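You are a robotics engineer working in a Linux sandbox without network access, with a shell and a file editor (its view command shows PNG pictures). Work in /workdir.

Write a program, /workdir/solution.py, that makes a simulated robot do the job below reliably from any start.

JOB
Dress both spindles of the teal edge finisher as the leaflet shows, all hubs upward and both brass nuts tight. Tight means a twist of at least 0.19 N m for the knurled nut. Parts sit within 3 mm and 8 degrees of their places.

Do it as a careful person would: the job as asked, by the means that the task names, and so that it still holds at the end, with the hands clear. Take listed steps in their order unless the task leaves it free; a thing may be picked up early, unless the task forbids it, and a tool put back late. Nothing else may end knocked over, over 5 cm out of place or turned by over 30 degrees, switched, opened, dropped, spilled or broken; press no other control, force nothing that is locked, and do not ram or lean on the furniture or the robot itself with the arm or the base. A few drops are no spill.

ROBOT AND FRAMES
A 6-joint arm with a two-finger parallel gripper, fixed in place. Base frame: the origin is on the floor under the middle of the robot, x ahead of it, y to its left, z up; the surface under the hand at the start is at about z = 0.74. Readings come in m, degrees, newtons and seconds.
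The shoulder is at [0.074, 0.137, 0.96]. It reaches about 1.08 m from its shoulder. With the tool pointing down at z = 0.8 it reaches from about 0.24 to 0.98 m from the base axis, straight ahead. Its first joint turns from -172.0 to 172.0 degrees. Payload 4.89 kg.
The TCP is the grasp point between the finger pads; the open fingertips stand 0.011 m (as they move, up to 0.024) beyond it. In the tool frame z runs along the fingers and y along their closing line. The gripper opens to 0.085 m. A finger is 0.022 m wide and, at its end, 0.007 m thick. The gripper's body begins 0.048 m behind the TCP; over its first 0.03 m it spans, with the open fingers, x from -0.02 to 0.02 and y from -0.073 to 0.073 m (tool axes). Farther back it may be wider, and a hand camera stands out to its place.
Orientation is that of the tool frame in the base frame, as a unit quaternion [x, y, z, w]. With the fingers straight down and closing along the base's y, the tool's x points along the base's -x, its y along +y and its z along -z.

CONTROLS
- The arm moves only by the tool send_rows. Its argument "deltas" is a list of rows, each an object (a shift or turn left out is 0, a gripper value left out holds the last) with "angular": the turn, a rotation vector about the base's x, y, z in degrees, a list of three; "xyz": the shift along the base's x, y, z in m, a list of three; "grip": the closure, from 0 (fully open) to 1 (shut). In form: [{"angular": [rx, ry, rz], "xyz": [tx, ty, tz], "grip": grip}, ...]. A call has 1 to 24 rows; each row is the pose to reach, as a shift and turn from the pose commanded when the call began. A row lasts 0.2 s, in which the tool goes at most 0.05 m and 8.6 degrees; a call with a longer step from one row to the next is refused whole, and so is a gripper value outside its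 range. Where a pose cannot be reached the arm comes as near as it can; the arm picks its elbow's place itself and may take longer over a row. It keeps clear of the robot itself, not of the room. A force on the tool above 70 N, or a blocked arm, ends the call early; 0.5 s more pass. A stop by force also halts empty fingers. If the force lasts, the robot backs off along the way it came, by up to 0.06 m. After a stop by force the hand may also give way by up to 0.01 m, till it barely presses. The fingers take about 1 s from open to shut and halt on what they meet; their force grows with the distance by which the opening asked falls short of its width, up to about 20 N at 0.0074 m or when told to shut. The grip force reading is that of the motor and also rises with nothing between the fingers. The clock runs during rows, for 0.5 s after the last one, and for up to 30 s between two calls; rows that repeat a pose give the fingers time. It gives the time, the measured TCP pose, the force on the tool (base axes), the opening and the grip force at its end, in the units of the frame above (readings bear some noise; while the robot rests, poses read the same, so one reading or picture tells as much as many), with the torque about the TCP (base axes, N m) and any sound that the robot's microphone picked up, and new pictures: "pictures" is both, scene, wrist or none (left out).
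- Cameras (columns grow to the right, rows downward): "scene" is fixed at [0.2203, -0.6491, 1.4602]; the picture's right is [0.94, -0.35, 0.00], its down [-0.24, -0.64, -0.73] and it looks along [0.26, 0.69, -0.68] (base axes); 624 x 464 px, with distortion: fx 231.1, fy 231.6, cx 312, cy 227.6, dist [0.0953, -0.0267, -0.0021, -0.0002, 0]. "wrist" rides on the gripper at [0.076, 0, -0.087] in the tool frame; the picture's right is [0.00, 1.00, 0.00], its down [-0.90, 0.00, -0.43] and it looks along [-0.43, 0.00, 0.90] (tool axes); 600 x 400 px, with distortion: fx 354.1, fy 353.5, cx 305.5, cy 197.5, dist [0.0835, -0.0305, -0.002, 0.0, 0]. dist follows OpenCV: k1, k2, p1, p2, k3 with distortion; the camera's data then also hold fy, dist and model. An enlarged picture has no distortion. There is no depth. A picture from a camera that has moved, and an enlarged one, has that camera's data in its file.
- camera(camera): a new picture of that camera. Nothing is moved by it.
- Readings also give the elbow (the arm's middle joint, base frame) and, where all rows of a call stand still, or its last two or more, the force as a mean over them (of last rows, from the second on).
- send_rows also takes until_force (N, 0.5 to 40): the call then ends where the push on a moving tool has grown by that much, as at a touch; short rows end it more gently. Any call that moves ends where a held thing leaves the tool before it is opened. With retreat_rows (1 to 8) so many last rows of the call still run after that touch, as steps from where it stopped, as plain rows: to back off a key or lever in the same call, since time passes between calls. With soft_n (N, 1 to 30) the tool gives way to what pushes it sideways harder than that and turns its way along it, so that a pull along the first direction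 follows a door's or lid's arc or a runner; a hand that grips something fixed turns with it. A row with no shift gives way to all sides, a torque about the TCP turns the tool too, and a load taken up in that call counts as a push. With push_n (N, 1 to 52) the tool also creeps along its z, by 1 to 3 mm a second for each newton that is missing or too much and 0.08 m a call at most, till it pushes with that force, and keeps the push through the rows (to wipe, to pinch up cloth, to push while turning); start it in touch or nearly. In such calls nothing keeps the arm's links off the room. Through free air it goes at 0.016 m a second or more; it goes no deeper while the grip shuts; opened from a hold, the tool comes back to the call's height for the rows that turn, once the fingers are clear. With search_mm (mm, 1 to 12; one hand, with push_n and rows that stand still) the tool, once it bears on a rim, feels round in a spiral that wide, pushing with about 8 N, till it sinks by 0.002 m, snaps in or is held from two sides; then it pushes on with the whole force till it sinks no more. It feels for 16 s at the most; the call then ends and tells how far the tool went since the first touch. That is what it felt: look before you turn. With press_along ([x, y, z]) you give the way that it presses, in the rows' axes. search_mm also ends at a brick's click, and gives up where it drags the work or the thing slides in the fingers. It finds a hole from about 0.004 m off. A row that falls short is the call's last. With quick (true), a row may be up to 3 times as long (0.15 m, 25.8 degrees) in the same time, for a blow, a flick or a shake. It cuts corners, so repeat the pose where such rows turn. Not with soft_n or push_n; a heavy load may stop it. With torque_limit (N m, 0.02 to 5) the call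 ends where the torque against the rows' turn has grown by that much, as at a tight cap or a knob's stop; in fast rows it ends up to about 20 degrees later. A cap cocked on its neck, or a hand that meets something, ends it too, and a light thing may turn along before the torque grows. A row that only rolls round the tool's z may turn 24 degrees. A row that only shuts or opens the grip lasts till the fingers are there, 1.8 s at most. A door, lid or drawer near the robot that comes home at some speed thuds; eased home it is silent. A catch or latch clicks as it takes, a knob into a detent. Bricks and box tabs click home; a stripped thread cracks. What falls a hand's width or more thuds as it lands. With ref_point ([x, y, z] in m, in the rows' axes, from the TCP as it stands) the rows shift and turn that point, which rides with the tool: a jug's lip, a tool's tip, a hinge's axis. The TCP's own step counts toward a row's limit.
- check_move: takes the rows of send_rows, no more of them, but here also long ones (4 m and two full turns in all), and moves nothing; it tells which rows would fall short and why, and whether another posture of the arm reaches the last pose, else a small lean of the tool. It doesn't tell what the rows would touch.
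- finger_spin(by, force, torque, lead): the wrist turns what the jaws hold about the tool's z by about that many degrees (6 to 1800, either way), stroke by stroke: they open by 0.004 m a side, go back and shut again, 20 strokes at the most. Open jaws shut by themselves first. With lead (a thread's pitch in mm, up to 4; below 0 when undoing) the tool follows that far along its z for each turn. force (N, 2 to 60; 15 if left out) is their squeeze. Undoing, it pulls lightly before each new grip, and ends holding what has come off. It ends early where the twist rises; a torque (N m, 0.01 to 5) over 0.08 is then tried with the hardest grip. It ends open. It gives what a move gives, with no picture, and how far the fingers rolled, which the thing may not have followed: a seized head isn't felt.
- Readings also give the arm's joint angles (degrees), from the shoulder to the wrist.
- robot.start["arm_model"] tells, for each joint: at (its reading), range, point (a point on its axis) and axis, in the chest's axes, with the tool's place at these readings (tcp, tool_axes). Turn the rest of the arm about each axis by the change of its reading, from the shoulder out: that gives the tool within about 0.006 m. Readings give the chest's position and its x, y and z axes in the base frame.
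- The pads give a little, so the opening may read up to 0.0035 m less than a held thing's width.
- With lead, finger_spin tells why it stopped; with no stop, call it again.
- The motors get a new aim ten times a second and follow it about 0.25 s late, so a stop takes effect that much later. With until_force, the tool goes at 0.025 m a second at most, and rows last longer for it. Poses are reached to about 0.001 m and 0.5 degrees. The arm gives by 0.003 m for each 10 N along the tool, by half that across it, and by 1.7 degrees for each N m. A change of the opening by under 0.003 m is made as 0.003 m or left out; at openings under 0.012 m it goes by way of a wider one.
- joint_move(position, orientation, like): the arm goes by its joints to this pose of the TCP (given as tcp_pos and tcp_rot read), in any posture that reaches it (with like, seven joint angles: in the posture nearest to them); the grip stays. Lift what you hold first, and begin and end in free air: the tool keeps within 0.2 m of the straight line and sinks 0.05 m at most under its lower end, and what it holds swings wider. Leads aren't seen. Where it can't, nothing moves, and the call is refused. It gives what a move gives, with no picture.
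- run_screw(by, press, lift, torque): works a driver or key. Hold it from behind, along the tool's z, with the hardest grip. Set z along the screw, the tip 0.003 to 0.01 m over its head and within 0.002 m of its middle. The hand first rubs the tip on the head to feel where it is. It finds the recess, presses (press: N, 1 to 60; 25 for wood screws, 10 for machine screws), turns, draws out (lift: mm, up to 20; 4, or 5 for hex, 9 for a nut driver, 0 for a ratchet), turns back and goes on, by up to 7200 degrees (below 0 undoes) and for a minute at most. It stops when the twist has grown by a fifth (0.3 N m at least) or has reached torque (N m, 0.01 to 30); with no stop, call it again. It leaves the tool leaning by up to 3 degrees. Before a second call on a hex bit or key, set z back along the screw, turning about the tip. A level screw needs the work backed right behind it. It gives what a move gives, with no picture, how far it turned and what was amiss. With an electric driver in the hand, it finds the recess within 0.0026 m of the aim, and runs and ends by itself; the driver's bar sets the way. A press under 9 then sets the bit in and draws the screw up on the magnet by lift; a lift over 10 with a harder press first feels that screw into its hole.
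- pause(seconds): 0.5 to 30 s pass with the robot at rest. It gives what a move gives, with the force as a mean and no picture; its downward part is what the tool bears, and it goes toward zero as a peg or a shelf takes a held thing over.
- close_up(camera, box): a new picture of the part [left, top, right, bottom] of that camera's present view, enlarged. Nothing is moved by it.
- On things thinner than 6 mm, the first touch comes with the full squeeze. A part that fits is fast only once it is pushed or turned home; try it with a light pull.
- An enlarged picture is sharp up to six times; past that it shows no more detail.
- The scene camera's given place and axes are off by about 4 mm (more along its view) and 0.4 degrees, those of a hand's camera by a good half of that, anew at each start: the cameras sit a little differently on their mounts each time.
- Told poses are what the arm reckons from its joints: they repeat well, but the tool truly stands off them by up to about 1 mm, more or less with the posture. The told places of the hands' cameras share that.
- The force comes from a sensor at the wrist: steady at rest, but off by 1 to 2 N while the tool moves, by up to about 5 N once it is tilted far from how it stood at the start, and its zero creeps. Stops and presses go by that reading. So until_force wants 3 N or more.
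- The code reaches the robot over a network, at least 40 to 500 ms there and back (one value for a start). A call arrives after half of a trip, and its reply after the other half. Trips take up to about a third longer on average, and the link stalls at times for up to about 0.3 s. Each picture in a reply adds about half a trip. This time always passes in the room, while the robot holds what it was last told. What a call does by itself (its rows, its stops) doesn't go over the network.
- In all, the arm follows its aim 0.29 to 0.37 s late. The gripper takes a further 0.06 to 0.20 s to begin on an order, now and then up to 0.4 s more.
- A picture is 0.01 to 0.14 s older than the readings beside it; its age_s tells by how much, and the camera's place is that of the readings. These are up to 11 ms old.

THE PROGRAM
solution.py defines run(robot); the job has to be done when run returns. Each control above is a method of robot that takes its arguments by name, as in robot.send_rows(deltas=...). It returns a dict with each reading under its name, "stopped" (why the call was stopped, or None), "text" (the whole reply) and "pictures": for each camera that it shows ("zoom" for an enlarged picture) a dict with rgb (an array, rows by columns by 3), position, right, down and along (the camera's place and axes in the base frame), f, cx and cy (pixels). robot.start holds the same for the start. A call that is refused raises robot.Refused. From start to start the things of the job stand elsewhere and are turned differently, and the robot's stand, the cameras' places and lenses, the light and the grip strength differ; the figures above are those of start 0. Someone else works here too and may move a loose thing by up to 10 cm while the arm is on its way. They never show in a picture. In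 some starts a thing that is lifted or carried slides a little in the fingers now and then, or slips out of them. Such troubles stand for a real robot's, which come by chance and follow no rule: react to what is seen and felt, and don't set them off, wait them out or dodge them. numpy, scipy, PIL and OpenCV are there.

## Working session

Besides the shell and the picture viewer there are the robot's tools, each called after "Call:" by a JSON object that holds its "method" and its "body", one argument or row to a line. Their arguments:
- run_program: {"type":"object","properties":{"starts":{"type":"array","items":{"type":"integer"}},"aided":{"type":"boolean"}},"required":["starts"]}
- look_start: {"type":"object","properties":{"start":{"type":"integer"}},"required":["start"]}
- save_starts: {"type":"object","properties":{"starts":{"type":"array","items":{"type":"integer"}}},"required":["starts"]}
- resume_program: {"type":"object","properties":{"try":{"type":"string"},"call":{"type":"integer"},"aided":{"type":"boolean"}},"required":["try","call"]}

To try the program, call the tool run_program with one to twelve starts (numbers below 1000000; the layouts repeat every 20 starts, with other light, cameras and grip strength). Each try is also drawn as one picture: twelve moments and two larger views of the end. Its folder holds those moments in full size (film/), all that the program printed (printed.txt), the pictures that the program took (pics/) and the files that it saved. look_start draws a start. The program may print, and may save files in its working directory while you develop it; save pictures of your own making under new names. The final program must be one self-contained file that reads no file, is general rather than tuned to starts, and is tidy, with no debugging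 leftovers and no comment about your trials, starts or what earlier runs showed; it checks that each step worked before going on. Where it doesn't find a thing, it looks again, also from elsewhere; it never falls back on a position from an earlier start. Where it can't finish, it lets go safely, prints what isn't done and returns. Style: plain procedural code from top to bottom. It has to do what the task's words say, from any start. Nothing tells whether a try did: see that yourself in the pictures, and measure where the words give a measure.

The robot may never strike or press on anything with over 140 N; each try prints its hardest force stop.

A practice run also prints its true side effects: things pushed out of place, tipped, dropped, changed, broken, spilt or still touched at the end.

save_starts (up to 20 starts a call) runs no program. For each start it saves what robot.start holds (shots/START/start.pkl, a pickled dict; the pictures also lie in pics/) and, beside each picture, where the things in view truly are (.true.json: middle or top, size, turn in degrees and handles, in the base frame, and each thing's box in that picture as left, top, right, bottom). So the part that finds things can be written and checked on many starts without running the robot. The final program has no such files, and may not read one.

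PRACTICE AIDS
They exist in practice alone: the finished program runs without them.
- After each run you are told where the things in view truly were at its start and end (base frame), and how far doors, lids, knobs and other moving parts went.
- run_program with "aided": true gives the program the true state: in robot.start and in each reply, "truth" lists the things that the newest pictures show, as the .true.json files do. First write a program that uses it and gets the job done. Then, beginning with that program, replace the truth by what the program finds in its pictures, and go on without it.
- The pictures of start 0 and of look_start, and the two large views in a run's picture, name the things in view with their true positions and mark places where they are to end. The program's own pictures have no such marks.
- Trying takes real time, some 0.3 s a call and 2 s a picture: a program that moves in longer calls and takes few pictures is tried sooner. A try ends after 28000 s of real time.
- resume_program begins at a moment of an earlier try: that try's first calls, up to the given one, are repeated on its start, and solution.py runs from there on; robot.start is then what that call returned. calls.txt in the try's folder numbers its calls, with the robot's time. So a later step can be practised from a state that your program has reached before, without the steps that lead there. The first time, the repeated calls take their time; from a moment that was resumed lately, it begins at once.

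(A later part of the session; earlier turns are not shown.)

```bash
cd /workdir; sed -n 420,850p dev/main.py
```

```text
                match = edge_match(views, kind, middles, leaning(lean, towards))
                guesses.append((match.max(), *middles[match.argmax()], lean, towards))

    def misfit(pose):
        sunk = min(floors) + resting_height(kind, leaning(*pose[3:])) - pose[2]
        return 40 * max(sunk - 0.002, 0) - edge_match(views, kind, pose[None, :3], leaning(*pose[3:]))[0]

    steps = np.vstack([np.zeros(5), np.diag([0.002, 0.002, 0.003, 6, 10])])
    best = min((minimize(misfit, guess, method='Nelder-Mead',
                         options={'initial_simplex': guess + steps, 'xatol': 0.1, 'fatol': 0.001})
                for guess in np.array(sorted(guesses)[-15:])[:, 1:]), key=lambda fit: fit.fun)
    return -best.fun, best.x[:3], leaning(*best.x[3:])


def with_edges(view, point):
    millimetre = 0.001 * view.focal[0] / np.linalg.norm(view.position - point)
    edges = edge_map(view.rgb, max(0.8, 0.35 * millimetre))
    view.edges = cv2.GaussianBlur(np.dstack([edges.real, edges.imag]), (0, 0), 0.7 * millimetre)
    return view


# ---------------------------------------------------------------- the map of the table

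def disc_kernel(inner, outer):
    count = int(outer / CELL) + 1
    distance = CELL * np.hypot(*np.mgrid[-count:count + 1, -count:count + 1])
    return ((distance >= inner) & (distance <= outer)).astype(np.uint8)


def share_around(mask, seen, inner, outer):
    """For each cell, the share of a ring around it that the mask covers."""
    kernel = disc_kernel(inner, outer) / disc_kernel(inner, outer).sum()
    covered, visible = (cv2.filter2D(layer.astype(np.float32), -1, kernel) for layer in (mask, seen))
    return covered / np.maximum(visible, 0.75)


def distance_from(xy):
    return np.hypot(GRID[..., 0] - xy[0], GRID[..., 1] - xy[1])


def cells(points):
    index = np.round((points[..., :2] - CORNER) / CELL).astype(int)
    return tuple(np.moveaxis(np.clip(index, 0, np.array(GRID.shape[:2]) - 1), -1, 0))


def on_housing(job, xy, margin=0.0):
    middle = (job.spindles['left'] + job.spindles['right']) / 2
    local = (xy - middle) @ direction(job.facing + np.array([0, 90])).T
    return (abs(local) < HOUSING_HALF + margin).all(-1)


def within_range(xy):
    return abs(np.linalg.norm(xy - SHOULDER[:2], axis=-1) - 0.72) < 0.44


def colour_chart(job, picture):
    """Sorts the map's cells by their colour in a picture that was taken with the fingers open."""
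    view, level = corrected(as_view(picture), job.camera_error), job.table + 0.015
    points = np.dstack([GRID, np.full(GRID.shape[:2], level)])
    local, pixels = (points - view.position) @ view.axes.T, project(view, points)
    seen = local[..., 2] > 0.7 * np.linalg.norm(local, axis=2)
    seen &= ((pixels > 1) & (pixels < np.array(view.rgb.shape[1::-1]) - 2)).all(2)
    seen &= (local[..., 1] < 0.14 * local[..., 2]) | (abs(local[..., 0]) < 0.3 * local[..., 2])
    view.rgb = cv2.GaussianBlur(view.rgb, (0, 0), 0.8)
    red, green, blue = np.moveaxis(np.log(cv2.GaussianBlur(sample(view, points), (0, 0), 0.7) + 6), 2, 0)
    tone = np.dstack([(red + green + blue) / 3, red - green, blue - green])
    near = tone[seen & within_range(GRID)]  # the table is yellower than the leaflet and the wall
    tone -= np.median(near[abs(near[:, 2] - np.percentile(near[:, 2], 22, method='nearest')) < 0.03], 0)
    plain = (seen & (np.hypot(tone[..., 1], tone[..., 2]) < 0.05) & (abs(tone[..., 0]) < 0.6)).astype(np.float32)
    shade = cv2.GaussianBlur(np.dstack([tone * plain[..., None], plain]), (0, 0), 20)
    tone -= shade[..., :3] / (shade[..., 3:] + 0.002)
    costs = [((tone[..., 0] - light) / spread) ** 2 + ((tone[..., 1:] - np.float32(hue)) ** 2).sum(2) / tint ** 2
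             + 2 * np.log(spread * tint * tint) for light, *hue, spread, tint in COLOURS.values()]
    nearest = np.argmin(costs, 0)
    masks = {name: seen & (nearest == index) for index, name in enumerate(COLOURS)}
    return SimpleNamespace(picture=picture, view=view, level=level, seen=seen, tone=tone, masks=masks)


def peaks(score, spacing):
    """The places and heights of a map's highest peaks."""
    found = []
    while score.max() > 0.25 and len(found) < 16:
        xy = GRID[np.unravel_index(score.argmax(), score.shape)]
        found.append((xy, float(score.max())))
        score = score * (distance_from(xy) > spacing)
    return found


def round_patches(chart, colour, ground, inner, radius):
    """Round patches of a colour that lie on the ground mask, as (point, score) pairs."""
    own = chart.masks[colour] | chart.masks['white'] & (colour == 'steel')
    around = share_around(np.where(own, -1, ground), chart.seen, radius + 0.005, radius + 0.015)
    score = cv2.GaussianBlur(share_around(own, chart.seen, inner, radius - 0.002) * around, (0, 0), 1.5)
    return [(np.r_[xy, chart.level], height) for xy, height in peaks(score, 2 * radius)]


def note_leaflet(job, chart):
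    """Marks large white areas, with the pictures within them, as the leaflet's board."""
    contours, _ = cv2.findContours(chart.masks['white'].astype(np.uint8), cv2.RETR_EXTERNAL, cv2.CHAIN_APPROX_SIMPLE)
    for contour in contours:
        if cv2.contourArea(cv2.convexHull(contour)) * CELL ** 2 > 0.012:
            cv2.fillPoly(job.leaflet, [contour], 1)
    job.leaflet = cv2.morphologyEx(job.leaflet, cv2.MORPH_CLOSE, disc_kernel(0, 0.07))


def loose_part(kind, xy, floor, score, settled=False):
    """An entry for the list. A settled part is known to stand upright; floor is where its underside then is."""
    return SimpleNamespace(kind=kind, xy=xy, floor=floor, axis=UP, spin=0, score=score, settled=settled,
                           misses=0, tried=[])


def trust(entry):
    """How well an entry's colour and shape fitted, less the close looks that did not find it."""
    return entry.score - 0.25 * entry.misses


def middle_of(entry):
    return np.r_[entry.xy, entry.floor + PARTS[entry.kind].height / 2]


def spindle_at(job, places):
    """The side whose spindle stands at a place, or at one of several; or None."""
    return next((side for side, spindle in job.spindles.items()
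                 if np.linalg.norm(places[..., :2] - spindle, axis=-1).min() < 0.015), None)


def place_seen(job, view, point, part, floors):
    """Follows a line of sight down to where a part can lie. Returns the place and its floor, or None."""
    sight = np.array([along_sight(view, point, job.table + z) for z in np.arange(0.17, -0.03, -0.002)])
    floors = floors[cells(sight)]
    floors = np.minimum(floors[:-15], floors[15:])  # what shows just over an edge lies behind it
    sunk = floors + 0.7 * part.disc - sight[:-15, 2]
    first = np.argmax(sunk > 0)
    xy = sight[first, :2]
    if sunk[first] > 0.005 or spindle_at(job, sight[:60]) or job.leaflet[cells(xy)] or not within_range(xy):
        return None
    return xy, floors[first]


def note_parts(job, chart):
    """Adds the loose parts that a chart shows to the list, or renews their entries."""
    ground = chart.masks['table'] | chart.seen & on_housing(job, GRID, 0.05)
    floors = np.maximum(height_map(altered(job, loose=[])), job.table, dtype=float)
    for kind in {kind for kind, _ in job.to_do}:
        part = PARTS[kind]
        inner = part.hub + 0.008 if 'wheel' in kind else 0.007
        for point, score in round_patches(chart, part.colour, ground, inner, part.radius):
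            place = place_seen(job, chart.view, point, part, floors)
            if place is None:
                continue
            entry = next((old for old in job.loose
                          if old.kind == kind and np.linalg.norm(old.xy - place[0]) < part.radius + 0.015), None)
            if entry is None:
                job.loose.append(loose_part(kind, *place, score))
            elif score > entry.score - 0.2:
                entry.xy, entry.floor, entry.score = *place, max(score, entry.score)


def note_changes(job, kind, charts):
    """Lists the places that look otherwise than at first: a part that has fallen may not show its own colour."""
    radius, changed, seen = PARTS[kind].radius, 0, 0
    for chart, picture in zip(charts, job.first_pictures):
        difference = (chart.tone - colour_chart(job, picture).tone) / [0.2, 0.06, 0.06]
        changed, seen = changed + chart.seen * (np.linalg.norm(difference, axis=2) > 1), seen + chart.seen
    change = changed / np.maximum(seen, 1)
    for entry in job.loose:
        if trust(entry) > 0.6 and change[cells(entry.xy)] > 0.5:
            change[distance_from(entry.xy) < PARTS[entry.kind].radius + 0.008] = 0
    for side, spindle in job.spindles.items():
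        change[distance_from(spindle) < max((PARTS[other].radius + 0.01 for other in job.dressed[side]), default=0)] = 0
    change[~within_range(GRID)] = 0
    for xy, score in peaks(share_around(change, seen > 0, 0, 0.8 * radius), 2 * radius):
        job.loose.append(loose_part(kind, xy, job.table, 0.25 + 0.3 * score))


def forget_gone_parts(job, chart):
    """Drops the entries whose place a chart shows bare."""
    for entry in list(job.loose):
        part, bare = PARTS[entry.kind], chart.masks['table'] | chart.masks['teal'] & (entry.floor > job.table + 0.02)
        place = along_sight(chart.view, np.r_[entry.xy, entry.floor + 0.7 * part.disc], chart.level)
        patch = distance_from(place) < part.radius
        if bare[patch].sum() > 0.8 * patch.sum():
            job.loose = [other for other in job.loose if other is not entry]


def sweep(job, attempt):
    """Charts the table from above; each attempt looks from other places."""
    yaw, shift = [(0, 0), (45, 0.07), (-45, -0.07)][attempt % 3]
    rise(job)
    set_opening(job, FULL_OPENING)
    move(job, pulled_into_reach(pose_at(job.pose, job.table + SURVEY, job.pose[3])))
    charts = []
    for row, (x, tilt) in enumerate([(0.37, 0), (0.57, 0), (0.73, 10)]):
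        for y in [-0.33, -0.04, 0.25][::(-1) ** row]:
            move(job, pulled_into_reach(pose_at((x, y + shift), job.table + SURVEY, yaw, tilt)))
            charts.append(colour_chart(job, wide_picture(job)))
    return charts


def list_parts(job, charts):
    for chart in charts:
        note_parts(job, chart)
    for chart in charts:
        forget_gone_parts(job, chart)


def look_around(job, kind, attempt):
    """Renews the list when a part of this kind has gone astray; it may also hang on a spindle's tip."""
    charts = sweep(job, attempt)
    list_parts(job, charts)
    if attempt == 0:
        note_changes(job, kind, charts)
        list_parts(job, charts)
        job.loose += [loose_part(kind, xy, job.table + TIP[side], 0.4) for side, xy in job.spindles.items()]


def height_map(job, leave_out=None):
    """How high things stand on each cell; 0 where the table is free."""
    heights = job.leaflet * (job.table + np.minimum(1.4 * CELL * np.cumsum(job.leaflet, 0) + 0.015, 0.27))
    blocks = [(on_housing(job, GRID), job.table + HOUSING_TOP + 0.003)]
    for side, spindle in job.spindles.items():
        distance, top = distance_from(spindle), job.table + FIRST_SEAT
        lug = spindle + 0.48 * (spindle - job.spindles['left' if side == 'right' else 'right'])
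        blocks += [(distance < 0.008, job.table + TIP[side]), (distance < COLLAR_RADIUS, top),
                   (distance_from(lug) < 0.016, job.table + 0.01)]
        for part in (PARTS[kind] for kind in job.dressed[side]):
            blocks += [(distance < part.radius, top + part.disc), (distance < part.hub, top + part.height)]
            top += part.height
    for entry in job.loose:
        if trust(entry) > 0.55 and (leave_out is None or np.linalg.norm(entry.xy - leave_out) > 0.025):
            part, distance = PARTS[entry.kind], distance_from(entry.xy) - 0.004
            blocks += [(distance < part.radius, entry.floor + part.disc),
                       (distance < part.hub, entry.floor + part.height)]
    for mask, top in blocks:
        heights[mask] = np.maximum(heights[mask], top)
    return heights.astype(np.float32)


def room_map(free):
    return CELL * cv2.distanceTransform(free.astype(np.uint8), cv2.DIST_L2, 5)


def free_spots(job):
    """Some roomy places, the best first, well within the stretch of table that the things stand on."""
    room = room_map(height_map(job) == 0)
    inside = np.minimum(GRID - job.bounds[0], job.bounds[1] - GRID).min(2)
    reach = distance_from(SHOULDER)
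    merit = np.minimum(room, 0.11) + 0.2 * np.minimum(inside, 0.08) - 0.1 * (distance_from(job.pose) + reach)
    merit[(inside < 0) | (room < 0.06) | (reach < 0.42) | (reach > 0.8)] = -1
    spots = []
    while len(spots) < 5 and merit.max() > -1:
        spots.append(GRID[np.unravel_index(merit.argmax(), merit.shape)])
        merit[distance_from(spots[-1]) < 0.08] = -1
    if not spots:
        raise Setback('there is no free place on the table')
    return spots


# ---------------------------------------------------------------- finding the finisher

def find_spindles(job, charts):
    """Takes the best pair of steel collars on teal for the spindles."""
    pairs = []
    for chart in charts:
        collars = [(along_sight(chart.view, point, job.table + COLLAR_LEVEL)[:2], score) for point, score
                   in round_patches(chart, 'steel', chart.masks['teal'], 0.005, COLLAR_RADIUS + 0.002)]
        pairs += [(a[1] + b[1], a[0], b[0]) for a, b in combinations(collars, 2)
                  if abs(np.linalg.norm(a[0] - b[0]) - SPINDLE_GAP) < 0.012 and not job.leaflet[cells(a[0])]]
    if not pairs:
        raise Setback('the finisher is not to be seen')
    _, *best = max(pairs, key=lambda pair: pair[0])
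    set_spindles(job, *sorted(best, key=lambda xy: -xy[1]))


def set_spindles(job, left, right):
    job.spindles = {'left': left, 'right': right}
    job.facing = np.degrees(np.arctan2(right[0] - left[0], left[1] - right[1]))


def feel_table(job):
    """Measures the table's height by a light touch."""
    spot = free_spots(job)[0]
    move(job, pose_at(spot, job.table + CARRY, bearing(spot)))
    move_to_height(job, job.table + 0.08, step=0.02)
    if move_to_height(job, job.table - 0.01, step=0.003, touch=4):
        raise Setback('no table under the hand')
    height = job.pose[2] - finger_reach(job.reading['gripper_width'])
    rise(job)
    if abs(height - job.table) > 0.012:
        raise Setback('something lies on the place for feeling the table')
    job.table = height


def sight_spindles(job, twist, reach):
    """Measures each spindle's collar from above and its tip from three sides, just where a held part will be."""
    sightings = []
    for index, (side, xy) in enumerate(job.spindles.items()):
        collar = (COLLAR_LEVEL, COLLAR_RADIUS, 0.05, 0.28, (0.0003, 0.002))
        tip = (TIP[side], TIP_RADIUS, 0, 0.013, (0.00015, 0.0003))
        for turn, (level, radius, ahead, above, doubt) in [(0, collar), (-100, tip), (0, tip), (100, tip)]:
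            centre, yaw = np.r_[xy, job.table + level], bearing(xy) + turn + twist
            move(job, pulled_into_reach(pose_at(xy + ahead * direction(yaw), centre[2] + above, yaw)), step=0.025)
            view = close_view(job, centre, radius + reach)
            face, match = best_outline(view, circle(radius), reach, [
                np.r_[along_sight(view, centre, z), 0, 0, 0] for z in centre[2] + np.linspace(-0.009, 0.009, 7)])
            face, _ = fit_outline(view, circle(radius), face, rise_by=0.005)
            if match > 0.4:
                sightings.append((view, index, centre[2], view.axes @ (face[:3] - view.position), doubt))
        rise(job)
    return sightings


def calibrate(job, attempt):
    """Solves for the spindles' exact places and the error of the camera's mount."""
    job.camera_error = np.zeros(6)
    sightings = sight_spindles(job, twist=20 * attempt, reach=0.012 + 0.005 * attempt)

    def misfit(unknown):
        errors = [unknown[:3] / 0.002, unknown[3:6] / 0.003]
        for view, index, level, seen, (across, along) in sightings:
            camera, ray = corrected(view, unknown[:6]), unit(seen)
            error = camera.axes @ (np.r_[unknown[6 + 2 * index:8 + 2 * index], level] - camera.position) - seen
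            errors.append((error - (error @ ray) * ray) / across + (error @ ray) * ray / along)
        return np.concatenate(errors)

    solution = least_squares(misfit, np.r_[np.zeros(6), job.spindles['left'], job.spindles['right']],
                             x_scale=0.001, loss='soft_l1')
    left, right = solution.x[6:8], solution.x[8:]
    agreeing = (abs(solution.fun[6:]).reshape(-1, 3) < 5).all(1).sum()
    if agreeing < 7 or abs(np.linalg.norm(left - right) - SPINDLE_GAP) > 0.002:
        raise Setback('the spindles are not seen well')
    job.camera_error = solution.x[:6]
    set_spindles(job, left, right)


def get_bearings(job):
    for attempt in range(3):
        try:
            charts = sweep(job, attempt)
            job.first_pictures = job.first_pictures or [chart.picture for chart in charts]
            for chart in charts:
                note_leaflet(job, chart)
            find_spindles(job, charts)
            list_parts(job, charts)
            for entry in job.loose:
                entry.settled = True
            surest = sorted(job.loose, key=trust)[-len(STEPS):]
            places = [*job.spindles.values(), *(entry.xy for entry in surest if trust(entry) > 0.7)]
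            job.bounds = np.min(places, 0), np.max(places, 0)
            feel_table(job)
            calibrate(job, attempt)
            return
        except Setback as setback:
            print('Looking again:', setback)
    raise Setback('the finisher could not be located')


# ---------------------------------------------------------------- picking up

def hand_points(opening):
    """Points on the underside of the fingers, the camera and the wrist, in the tool frame."""
    tip, half = finger_reach(opening), opening / 2
    outline = [(0.011, half, tip), (0.011, half + 0.007, tip), (0.012, half + 0.012, tip - 0.02),
               (0.018, half + 0.024, tip - 0.032), (0.02, half + 0.035, tip - 0.045), (0.02, 0.073, -PALM),
               (0.02, 0.045, -PALM), (0.02, 0.015, -PALM)]
    points = [(a * x, b * y, z) for x, y, z in outline for a in (-1, 0, 1) for b in (-1, 1)]
    points += [(x, y, -0.08) for x in (-0.06, -0.045, 0.05, 0.065, 0.08, 0.092) for y in (-0.018, 0, 0.018)]
    points += [(*np.interp(back, [0.075, 0.14, 0.19], [0.04, 0.05, 0.07]) * direction(angle), -back)
               for back in np.arange(0.075, 0.32, 0.02) for angle in range(0, 360, 15)]
    return np.array(points)


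def surroundings(job, opening, leave_out=None):
    """The hand's shape, and the height map widened by some margins, each with the cost of entering it."""
    heights = height_map(job, leave_out)
    margins = [(cv2.dilate(heights, disc_kernel(0, margin)), penalty) for margin, penalty
               in ((0.002, COLLISION), (0.005, 300), (0.008, 60), (0.012, 15), (0.02, 10))]
    forearm = np.array([[*radius * way, -0.065] for radius in (0.025, 0.06) for way in direction(range(0, 360, 30))])
    return hand_points(opening), forearm, margins


def pose_cost(job, around, pose):
    """What a pose costs by nearness to other things and to the robot's base; infinite if it is out of reach."""
    hand, forearm, margins = around
    joint, stretch = wrist_joint(pose)
    if stretch > ARM_LENGTH or joint[2] < job.table + 0.09 or not in_reach(overhead(job, pose)):
        return np.inf
    points = np.vstack([pose[:3] + orientation(*pose[3:]).apply(hand), joint + forearm])
    under = cells(points)
    folded = 40 * np.hypot(*pose[4:]) * max(ARM_FOLDED - np.linalg.norm(joint[:2] - SHOULDER[:2]), 0)
    return folded + sum(penalty for layer, penalty in margins if (layer[under] > points[:, 2]).any())


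def least_crowded(job, options, opening, leave_out=None):
    """Of (cost, pose, ...) options, the cheapest once the pose's own cost is added."""
    around = surroundings(job, opening, leave_out)
    return min(((cost + pose_cost(job, around, pose), pose, *more) for cost, pose, *more in options),
               key=lambda plan: plan[0])


def is_another_part(job, kind, middle):
    """Whether a fitted part, or a loose one of another kind, takes up the place where this one seems to be."""
    side = spindle_at(job, middle)
    if side:
        return middle[2] - PARTS[kind].height / 2 < seat_height(job, side) - 0.002
    return any(other.kind != kind and trust(other) > 0.7 and np.linalg.norm(other.xy - middle[:2]) < 0.015
               for other in job.loose)


def measure_fallen(job, entry):
    """Looks at a listed part from three sides and renews its entry, however it lies. Returns whether it is there."""
    part, point, views = PARTS[entry.kind], np.r_[entry.xy, entry.floor + 0.02], []
    for turn in np.array([-110, 0, 110]) + [-35, 0, 35][entry.misses % 3]:
        yaws = bearing(entry.xy) + turn * np.array([1, 0.75, 0.5, 0])
        _, pose = least_crowded(job, [
            (40 * rank, pulled_into_reach(pose_at(entry.xy - 0.06 * direction(yaw), job.table + job.carry, yaw)))
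            for rank, yaw in enumerate(yaws)], FULL_OPENING)
        travel(job, pose)
        views.append(with_edges(close_view(job, point, part.radius + 0.045), point))
    side = spindle_at(job, entry.xy)
    floors = [job.table, job.table + 0.017, max(entry.floor, job.table + HOUSING_TOP)]
    if side:
        floors = job.table + TIP[side] - np.arange(0, part.radius + 0.005, 0.005)
    match, middle, axis = fit_pose(views, entry.kind, entry.xy, floors)
    if match < (0.35 if side else 0.26) or is_another_part(job, entry.kind, middle):
        return False
    if axis[2] < 0 and len(cylinders(entry.kind)) == 1:
        axis = -axis
    entry.xy, entry.axis = middle[:2], axis if np.hypot(*axis[:2]) > 0.09 else np.sign(axis[2]) * UP
    entry.floor = max(middle[2], job.table + resting_height(entry.kind, entry.axis)) - part.height / 2
    return True
```

```bash
cd /workdir; sed -n 850,1250p dev/main.py
```

```text
    return True


def look_at(job, entry):
    """Looks closely at a listed part and renews its entry. Returns whether it is there."""
    entry.misses += 1
    job.carry = HIGH if spindle_at(job, entry.xy) else CARRY
    travel(job, pulled_into_reach(pose_at(entry.xy, job.table + job.carry, bearing(entry.xy))))
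    set_opening(job, FULL_OPENING)
    list_parts(job, [colour_chart(job, wide_picture(job))])
    found = any(entry is other for other in job.loose) and (
        entry.settled and measure_flat(job, entry, 0.009) or measure_fallen(job, entry))
    entry.misses -= found
    return found


def find_part(job, kind):
    """Returns the entry of a loose part of this kind, freshly measured."""
    sweeps = 0
    for _ in range(16):
        entry = max((entry for entry in job.loose if entry.kind == kind), key=trust, default=None)
        if entry and trust(entry) > 0.2:
            if look_at(job, entry):
                return entry
        elif sweeps < 3:
            look_around(job, kind, sweeps)
            sweeps += 1
    raise Missing(f'no {kind} is to be seen')


def pad_pose(point, depth, width, yaw, tilt, lean=0):
    """The pose that has a point between the pads, so far over their lowest corner along an axis with that lean."""
    edge = 1 if tilt >= lean else -1
    inset = np.interp(abs(tilt - lean), [10, 20, 39, 45, 62], [0.011, 0.0055, 0.0025, 0.0025, -0.004])
    in_tool = [0.011 * edge, 0, finger_reach(width)] + orientation(0, tilt - lean).inv().apply([edge * inset, 0, depth])
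    return np.r_[point - orientation(yaw, tilt).apply(in_tool), yaw, tilt, 0]


def side_grasp(kind, middle, axis, yaw, tilt):
    """A grasp across the hub or, if a small part is far from upright, across its whole width; and its cost."""
    part, lean = PARTS[kind], np.degrees(np.arctan2(-axis[:2] @ direction(yaw), axis[2]))
    relative = wrap(tilt - lean, 360)
    if axis[2] < 0.8 and 'wheel' not in kind:
        point = middle + axis * np.mean(cylinders(kind)[0][1:])
        depth = min(point[2] - middle[2] + resting_height(kind, axis) - 0.002, 0.012)
        width, slack, pose = 2 * part.radius, 0.004, pad_pose(point, depth, 2 * part.radius, yaw, tilt)
    elif abs(relative) < 47:
        width, slack = 2 * part.hub, min(part.height - part.grip - 0.005, 0.008)
        pose = pad_pose(middle, part.height / 2 - part.grip, width, yaw, tilt, lean)
    else:
        return None
    rest = np.clip(relative, min(TILTS), max(TILTS))
    left = abs(relative - rest)
    if left > 64:  # it would not topple upright, so it is only shifted
        rest, left = tilt, 200
    cost = 0 if tilt == lean == 0 else 100 + abs(tilt) + 2 * left
    return cost, Grasp(pose, width, width + 0.012, slack, np.zeros(2), (rest, 0), left == 0)


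def edge_grasp(kind, middle, axis, yaw, bank):
    """A grasp with one finger under the rim of a wheel that lies hub down, for turning it over; and its cost."""
    part, inward = PARTS[kind], direction(yaw + np.copysign(90, bank))
    outward = unit(np.cross(axis, np.cross(axis, np.r_[inward, 0])))
    corner = middle + axis * cylinders(kind)[0][2] + part.radius * outward - np.r_[0.007 * inward, 0.0105]
    if corner[2] < middle[2] - resting_height(kind, axis):
        return None
    in_tool = [0, -np.copysign(PINCH_OPENING / 2 + 0.007, bank), finger_reach(PINCH_OPENING)]
    pose = np.r_[corner - orientation(yaw, 0, bank).apply(in_tool), yaw, 0, bank]
    return 200, Grasp(pose, part.disc, PINCH_OPENING, 0.004, 0.011 * inward, (0, -bank), False)


def turns_for(slant, step):
    """The turns away from its bearing that the wrist allows a hand that slants so far."""
    return [turn for turn in range(-175, 156, step) if -175 + 0.6 * abs(slant) <= turn <= 155 - 0.6 * abs(slant)]


def repeat_cost(entry, pose):
    return 400 * sum(np.linalg.norm(tried[3:] - pose[3:]) < 20 for tried in entry.tried)


def plan_grasp(job, entry):
    """The best grasp of a loose part and its cost; a grasp that only serves to shift or right it costs more."""
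    middle, ahead, options = middle_of(entry), bearing(entry.xy), []
    by_edge = 'wheel' in entry.kind and entry.axis[2] < -0.3
    for slant in (-PINCH_BANK, PINCH_BANK) if by_edge else TILTS:
        for turn in turns_for(slant, 5):
            across = abs(entry.axis[:2] @ direction(ahead + turn + (0 if by_edge else 90)))
            if across < 0.15:
                plan = (edge_grasp if by_edge else side_grasp)(entry.kind, middle, entry.axis, ahead + turn, slant)
                if plan:
                    cost, grasp = plan
                    cost += 0.1 * abs(turn) + 100 * across + repeat_cost(entry, grasp.pose)
                    options.append((cost, grasp.pose, grasp))
    if not options:
        return np.inf, None
    cost, _, grasp = least_crowded(job, options, options[0][2].opening, leave_out=entry.xy)
    return cost, grasp


def reach_for(job, pose, opening, slack):
    """Brings the fingers down to a pose, or to no more than the slack over it."""
    travel(job, pose)
    set_opening(job, opening)
    move(job, pose, step=0.005, touch=5)
    if job.pose[2] - pose[2] > slack:
        raise Setback('the hand met something on its way down')


def lift(job, entry, grasp):
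    """Closes the fingers on a part, tries it with a light pull and raises it; higher if a wheel hangs aslant."""
    set_opening(job, 0)
    if not holds(job, grasp.width):
        raise Setback(f'the fingers did not close on the {entry.kind}')
    held = SimpleNamespace(
        kind=entry.kind, grasp=grasp, middle=job.rotation.inv().apply(middle_of(entry) - job.pose[:3]),
        drop=job.reading['tcp_pos'][2] - entry.floor, spin=entry.spin - job.pose[3])
    if not move_to_height(job, job.pose[2] + 0.010, step=0.005, touch=15):
        raise Setback(f'the {entry.kind} is stuck')
    job.loose = [other for other in job.loose if other is not entry and np.linalg.norm(other.xy - entry.xy) > 0.025]
    job.held, job.carry = held, HIGH if 'wheel' in entry.kind and entry.axis[2] < 0.9 else CARRY
    rise(job)


def push_goals(job, entry, level):
    """The ways to push a part, as (cost, heading, length); those that let it be taken, with room around, cost least."""
    rest = altered(job, loose=[other for other in job.loose if other is not entry])
    room, finisher = room_map(height_map(rest) < level), (job.spindles['left'] + job.spindles['right']) / 2
    needed, goals = min(PARTS[entry.kind].radius, room[cells(entry.xy)]) - 0.002, []
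    for heading, length in product(job.facing + np.arange(0, 360, 15), (0.035, 0.06)):
        goal = entry.xy + length * direction(heading)
        if room[cells(goal)] > needed:
            cramped = 2000 * max(0.1 - room[cells(goal)], 0) - 1000 * np.linalg.norm(goal - finisher)
            goals.append((cramped + min(plan_grasp(rest, altered(entry, xy=goal, tried=[]))[0], 1400), heading, length))
    return goals


def plan_push(job, entry):
    """The best push of a part, as the pose where it begins and the hand's shift; or None."""
    radius, around, plans = PARTS[entry.kind].radius, surroundings(job, 0, entry.xy), []
    level = middle_of(entry)[2] - min(resting_height(entry.kind, entry.axis) - 0.002, 0.012)
    corners = [(x, y, finger_reach(0)) for x in (-0.011, 0.011) for y in (-0.007, 0.007)]
    for (cost, heading, length), aside in product(push_goals(job, entry, level), (0, -0.008, 0.008)):
        way, target = direction(heading), entry.xy + aside * direction(heading + 90)
        for tilt, bank in product((0, 10, 25, 55), (-30, 0, 30)):
            for turn in turns_for(tilt, 15):
                angles = bearing(entry.xy) + turn, tilt, bank
                tips = orientation(*angles).apply(corners)
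                gap = 0.015 + 1.6 * max(-tips.mean(0)[:2] @ way, 0)
                start = np.r_[target - (radius + gap) * way - tips.mean(0)[:2], level - tips[:, 2].min(), angles]
                shift = np.r_[(length + gap - 0.01) * way, 0, 0, 0, 0]
                crowding = max(pose_cost(job, around, start + share * shift) for share in np.linspace(0, 1, 4))
                if crowding < COLLISION:
                    awkward = 0.1 * abs(turn) + tilt + abs(bank) + 5000 * abs(aside) + repeat_cost(entry, start)
                    plans.append((cost + crowding + awkward, start, shift))
    return min(plans, key=lambda plan: plan[0])[1:] if plans else None


def push_clear(job, entry):
    """Pushes a part a little way with the shut fingers."""
    plan = plan_push(job, entry)
    if plan is None:
        entry.misses += 1
        return
    start, shift = plan
    entry.tried.append(start)
    reach_for(job, start, 0, 0.008)
    move(job, job.pose + shift, step=0.005, touch=8)
    entry.xy, entry.tried = entry.xy + job.pose[:2] - start[:2], []


def pick_up(job, entry):
    """Takes a freshly measured part. Returns whether it is held upright, ready for a spindle."""
    cost, grasp = plan_grasp(job, entry)
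    entry.settled = False
    if cost + 400 * len(entry.tried) > 1400:
        push_clear(job, entry)
        raise Setback(f'the {entry.kind} could not be taken where it lay')
    entry.tried.append(grasp.pose)
    reach_for(job, grasp.pose, grasp.opening, grasp.slack)
    ready, slide = entry.axis[2] == 1 and grasp.pose[4] == 0, grasp.slide
    if ready:
        if not measure_flat(job, entry, 0.005):
            raise Setback(f'the {entry.kind} is not between the fingers')
        slide = entry.xy - job.reading['tcp_pos'][:2]
    move(job, job.pose + np.r_[slide, 0, 0, 0, 0], step=0.005)
    lift(job, entry, grasp)
    return ready


def let_go(job, by=0.013):
    set_opening(job, job.reading['gripper_width'] + by)
    job.held, job.carry = None, CARRY


def put_down(job):
    """Sets the held part on a free spot of the table, as nearly upright as the hand can turn it."""
    held, part, options = job.held, PARTS[job.held.kind], []
    rise(job)
    for rank, spot in enumerate(free_spots(job)):
        for turn in range(-120, 121, 30):
            angles = bearing(spot) + turn, *held.grasp.rest
            place = np.r_[spot, job.table + part.height / 2] - orientation(*angles).apply(held.middle)
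            options.append((10 * rank + 0.1 * abs(turn), np.r_[place, angles], spot))
    cost, pose, spot = least_crowded(job, options, held.grasp.opening)
    if cost == np.inf:
        raise Setback(f'there is no room for the {held.kind}')
    travel(job, pose)
    move_to_height(job, pose[2] + 0.07, step=0.02)
    if move_to_height(job, pose[2] - 0.015, step=0.003, touch=4):
        raise Setback(f'the {held.kind} did not come to rest on the table')
    let_go(job, FULL_OPENING if pose[5] else 0.013)
    job.loose.append(loose_part(held.kind, spot, job.table, score=1.0, settled=held.grasp.level))
    rise(job)


def take_upright(job, kind):
    """Shifts and rights a part until it can be taken from straight above."""
    for _ in range(6):
        if pick_up(job, find_part(job, kind)):
            return
        put_down(job)
    raise Setback(f'the {kind} cannot be taken upright')


def gets_shut_in(job, entry, kind, side):
    """Whether a part that is needed later would be hard to get at with this kind of part on that spindle."""
    later = altered(job, dressed={**job.dressed, side: [*job.dressed[side], kind]})
    return (any(entry.kind == wanted for wanted, _ in job.to_do[1:]) and trust(entry) > 0.6
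            and np.linalg.norm(entry.xy - job.spindles[side]) < 0.2
            and plan_grasp(later, entry)[0] > max(plan_grasp(job, entry)[0] + 20, 200))


def make_room(job, kind, side):
    """Moves the loose parts aside that the next step would shut in."""
    for _ in range(8):
        entry = next((entry for entry in job.loose if gets_shut_in(job, entry, kind, side)), None)
        if entry is None:
            return
        if look_at(job, entry):
            pick_up(job, entry)
            put_down(job)


# ---------------------------------------------------------------- dressing a spindle

def seat_height(job, side):
    return job.table + FIRST_SEAT + sum(PARTS[kind].height for kind in job.dressed[side])


def measure_held(job):
    """The top face of the part in the fingers."""
    kind = job.held.kind
    top = np.array(job.reading['tcp_pos']) + [0, 0, PARTS[kind].height - job.held.drop]
    view = close_view(job, top, 0.02)
    face, match = best_outline(view, bore(kind), 0.008, [
        np.r_[top - [0, 0, sag], job.pose[3], pitch, 0] for sag in (0, 0.005) for pitch in (0, -8, 8)])
    face, share = fit_outline(view, bore(kind), face, rise_by=0.004, pitch_by=8)
    if match < 0.4 or share < 0.6:
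        raise Setback(f'the {kind} does not sit well in the fingers')
    return face


def line_up(job, side, offset):
    """Brings the held part level over a spindle, with its bore turned that far from the hexagon's likely turn."""
    held, spindle, aim = job.held, job.spindles[side], job.facing + offset
    yaw = bearing(spindle)
    if held.kind != 'nut':
        yaw += wrap(aim - held.spin - yaw, 60)
    move(job, pose_at(spindle, job.table + CARRY, yaw, job.pose[4]))
    for _ in range(4):
        face = measure_held(job)
        held.drop, held.spin = job.reading['tcp_pos'][2] - face[2] + PARTS[held.kind].height, face[5]
        turn = 0 if held.kind == 'nut' else wrap(aim - face[3] - face[5], 60)
        lean = face[4] if abs(face[4]) > 1.5 else 0
        move(job, job.pose + np.r_[spindle - face[:2], 0, turn, lean, 0])
        if abs(turn) < 2 and lean == 0:
            return
    raise Setback(f'the {held.kind} keeps shifting in the fingers')


def slide_on(job, side):
    """Lowers the held part down a spindle and lets go; where it is held up, lifts it and lines it up anew."""
    held, tip = job.held, job.table + TIP[side]
    if held.kind == 'nut':
        rest, engaged = tip - NUT_LEAD_IN, tip - NUT_LEAD_IN + 0.002
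    else:
        rest, engaged = seat_height(job, side), tip - THREAD - 0.004
    for offset in (0, 0, 10, -10, 20, -20, 30):
        line_up(job, side, offset)
        move_to_height(job, max(rest + held.drop - 0.004, tip - PALM + 0.003), step=0.003, touch=7)
        if job.pose[2] - held.drop < engaged:
            let_go(job)
            return
        rise(job)
    raise Setback(f'the {held.kind} does not go on the spindle')


def tighten(job, side):
    """Runs the nut between the open fingers down its spindle until it is tight."""
    move(job, pose_at(job.spindles[side], job.pose[2], job.pose[3]))
    for _ in range(6):
        job.reading = job.robot.finger_spin(by=1080, lead=NUT_PITCH, torque=NUT_TWIST, force=20)
        take_over_pose(job)
        stopped = job.reading['stopped'] or ''
        slipped_at = re.search(r'at about ([\d.]+) N m', stopped)
        if 'rose to the torque' in stopped or slipped_at and float(slipped_at[1]) > 0.21:
            return
        if stopped and not slipped_at:
            raise Setback(stopped)
    raise Setback('the nut does not come tight')


def height_on_spindle(job, kind, side):
    """Looks at a spindle. Returns the height of this part's underside there, or None if it is not on it."""
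    part, spindle, seat, tip = PARTS[kind], job.spindles[side], seat_height(job, side), job.table + TIP[side]
    travel(job, pose_at(spindle - 0.03 * direction(bearing(spindle)), tip, bearing(spindle)))
    set_opening(job, FULL_OPENING)
    view = close_view(job, np.r_[spindle, (seat + tip) / 2 + part.height], 0.05)
    outline = bore(kind) if kind == 'nut' else circle(part.hub - 0.0002)
    face, match = best_outline(view, outline, 0.0005, [
        np.r_[spindle, level + part.height, 0, 0, 0] for level in np.arange(seat - 0.002, tip + 0.002, 0.001)])
    _, green, blue = np.median(sample(view, in_room(face, circle(0.011).points)[None])[0], 0)
    needed = 0.25 if part.hub < part.radius else 0.36  # a hub stands out less, against its own disc
    if match < needed or kind == 'nut' and blue > 0.6 * green:
        return None
    return face[2] - part.height


def free_hand(job):
    """Leaves the hand empty and raised. Returns whether a part has to be looked for."""
    for attempt in range(5):
        try:
            held, job.reading = job.held, job.robot.pause(seconds=0.5)
            if held and holds(job, held.grasp.width):
                if attempt < 3:
                    put_down(job)
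                    return False
                move_to_height(job, job.table, step=0.003, touch=4)  # onto whatever lies below
            let_go(job)
            rise(job)
            return held is not None
        except Setback as setback:
            print('While backing off:', setback)
    raise Setback('the hand cannot be freed')


def dress(job, kind, side):
    """Fits one part, and looks at the spindle after each attempt."""
    part, spindle, height, searches = PARTS[kind], job.spindles[side], None, 0
    for _ in range(15):
        done = lost = False
        try:
            if height is None:
                make_room(job, kind, side)
                take_upright(job, kind)
                slide_on(job, side)
            else:
                _, grasp = side_grasp(kind, np.r_[spindle, height + part.height / 2], UP, bearing(spindle), 0)
                reach_for(job, grasp.pose, grasp.opening, grasp.slack)
                if kind != 'nut':
                    lift(job, loose_part(kind, spindle, height, 0), grasp)
                    slide_on(job, side)
            if kind == 'nut':
                tighten(job, side)
            rise(job)
            done = True
        except (Setback, job.robot.Refused) as setback:
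            print('Trying again:', setback)
            searches += isinstance(setback, Missing)
            lost = free_hand(job)
        height = height_on_spindle(job, kind, side)
        if height is not None and height < seat_height(job, side) + 0.0015 and (done or kind != 'nut'):
            job.dressed[side].append(kind)
            return
        if height is None and searches == 2:
            break
        if height is None and (lost or done):
            look_around(job, kind, 0)
    raise Setback(f'the {kind} could not be fitted on the {side} spindle')


def run(robot):
    job = SimpleNamespace(robot=robot, reading=robot.start, table=0.74, camera_error=np.zeros(6), held=None,
                          carry=CARRY, first_pictures=None, leaflet=np.zeros(GRID.shape[:2], np.uint8), loose=[],
                          to_do=list(STEPS), dressed={'left': [], 'right': []})
    take_over_pose(job)
    job.camera = as_view(robot.start['pictures']['wrist'])
    job.camera.position = job.rotation.inv().apply(job.camera.position - job.pose[:3])
    job.camera.axes = job.rotation.inv().apply(job.camera.axes)
    try:
        get_bearings(job)
        while job.to_do:
            dress(job, *job.to_do[0])
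            job.to_do.pop(0)
        move_to_height(job, job.table + HIGH)
        print('Both spindles are dressed and both nuts are tight.')
    except (Setback, robot.Refused) as setback:
        print('Stopped:', setback)
        print('Not done:', ', '.join(f'{kind} ({side})' for kind, side in job.to_do))
```

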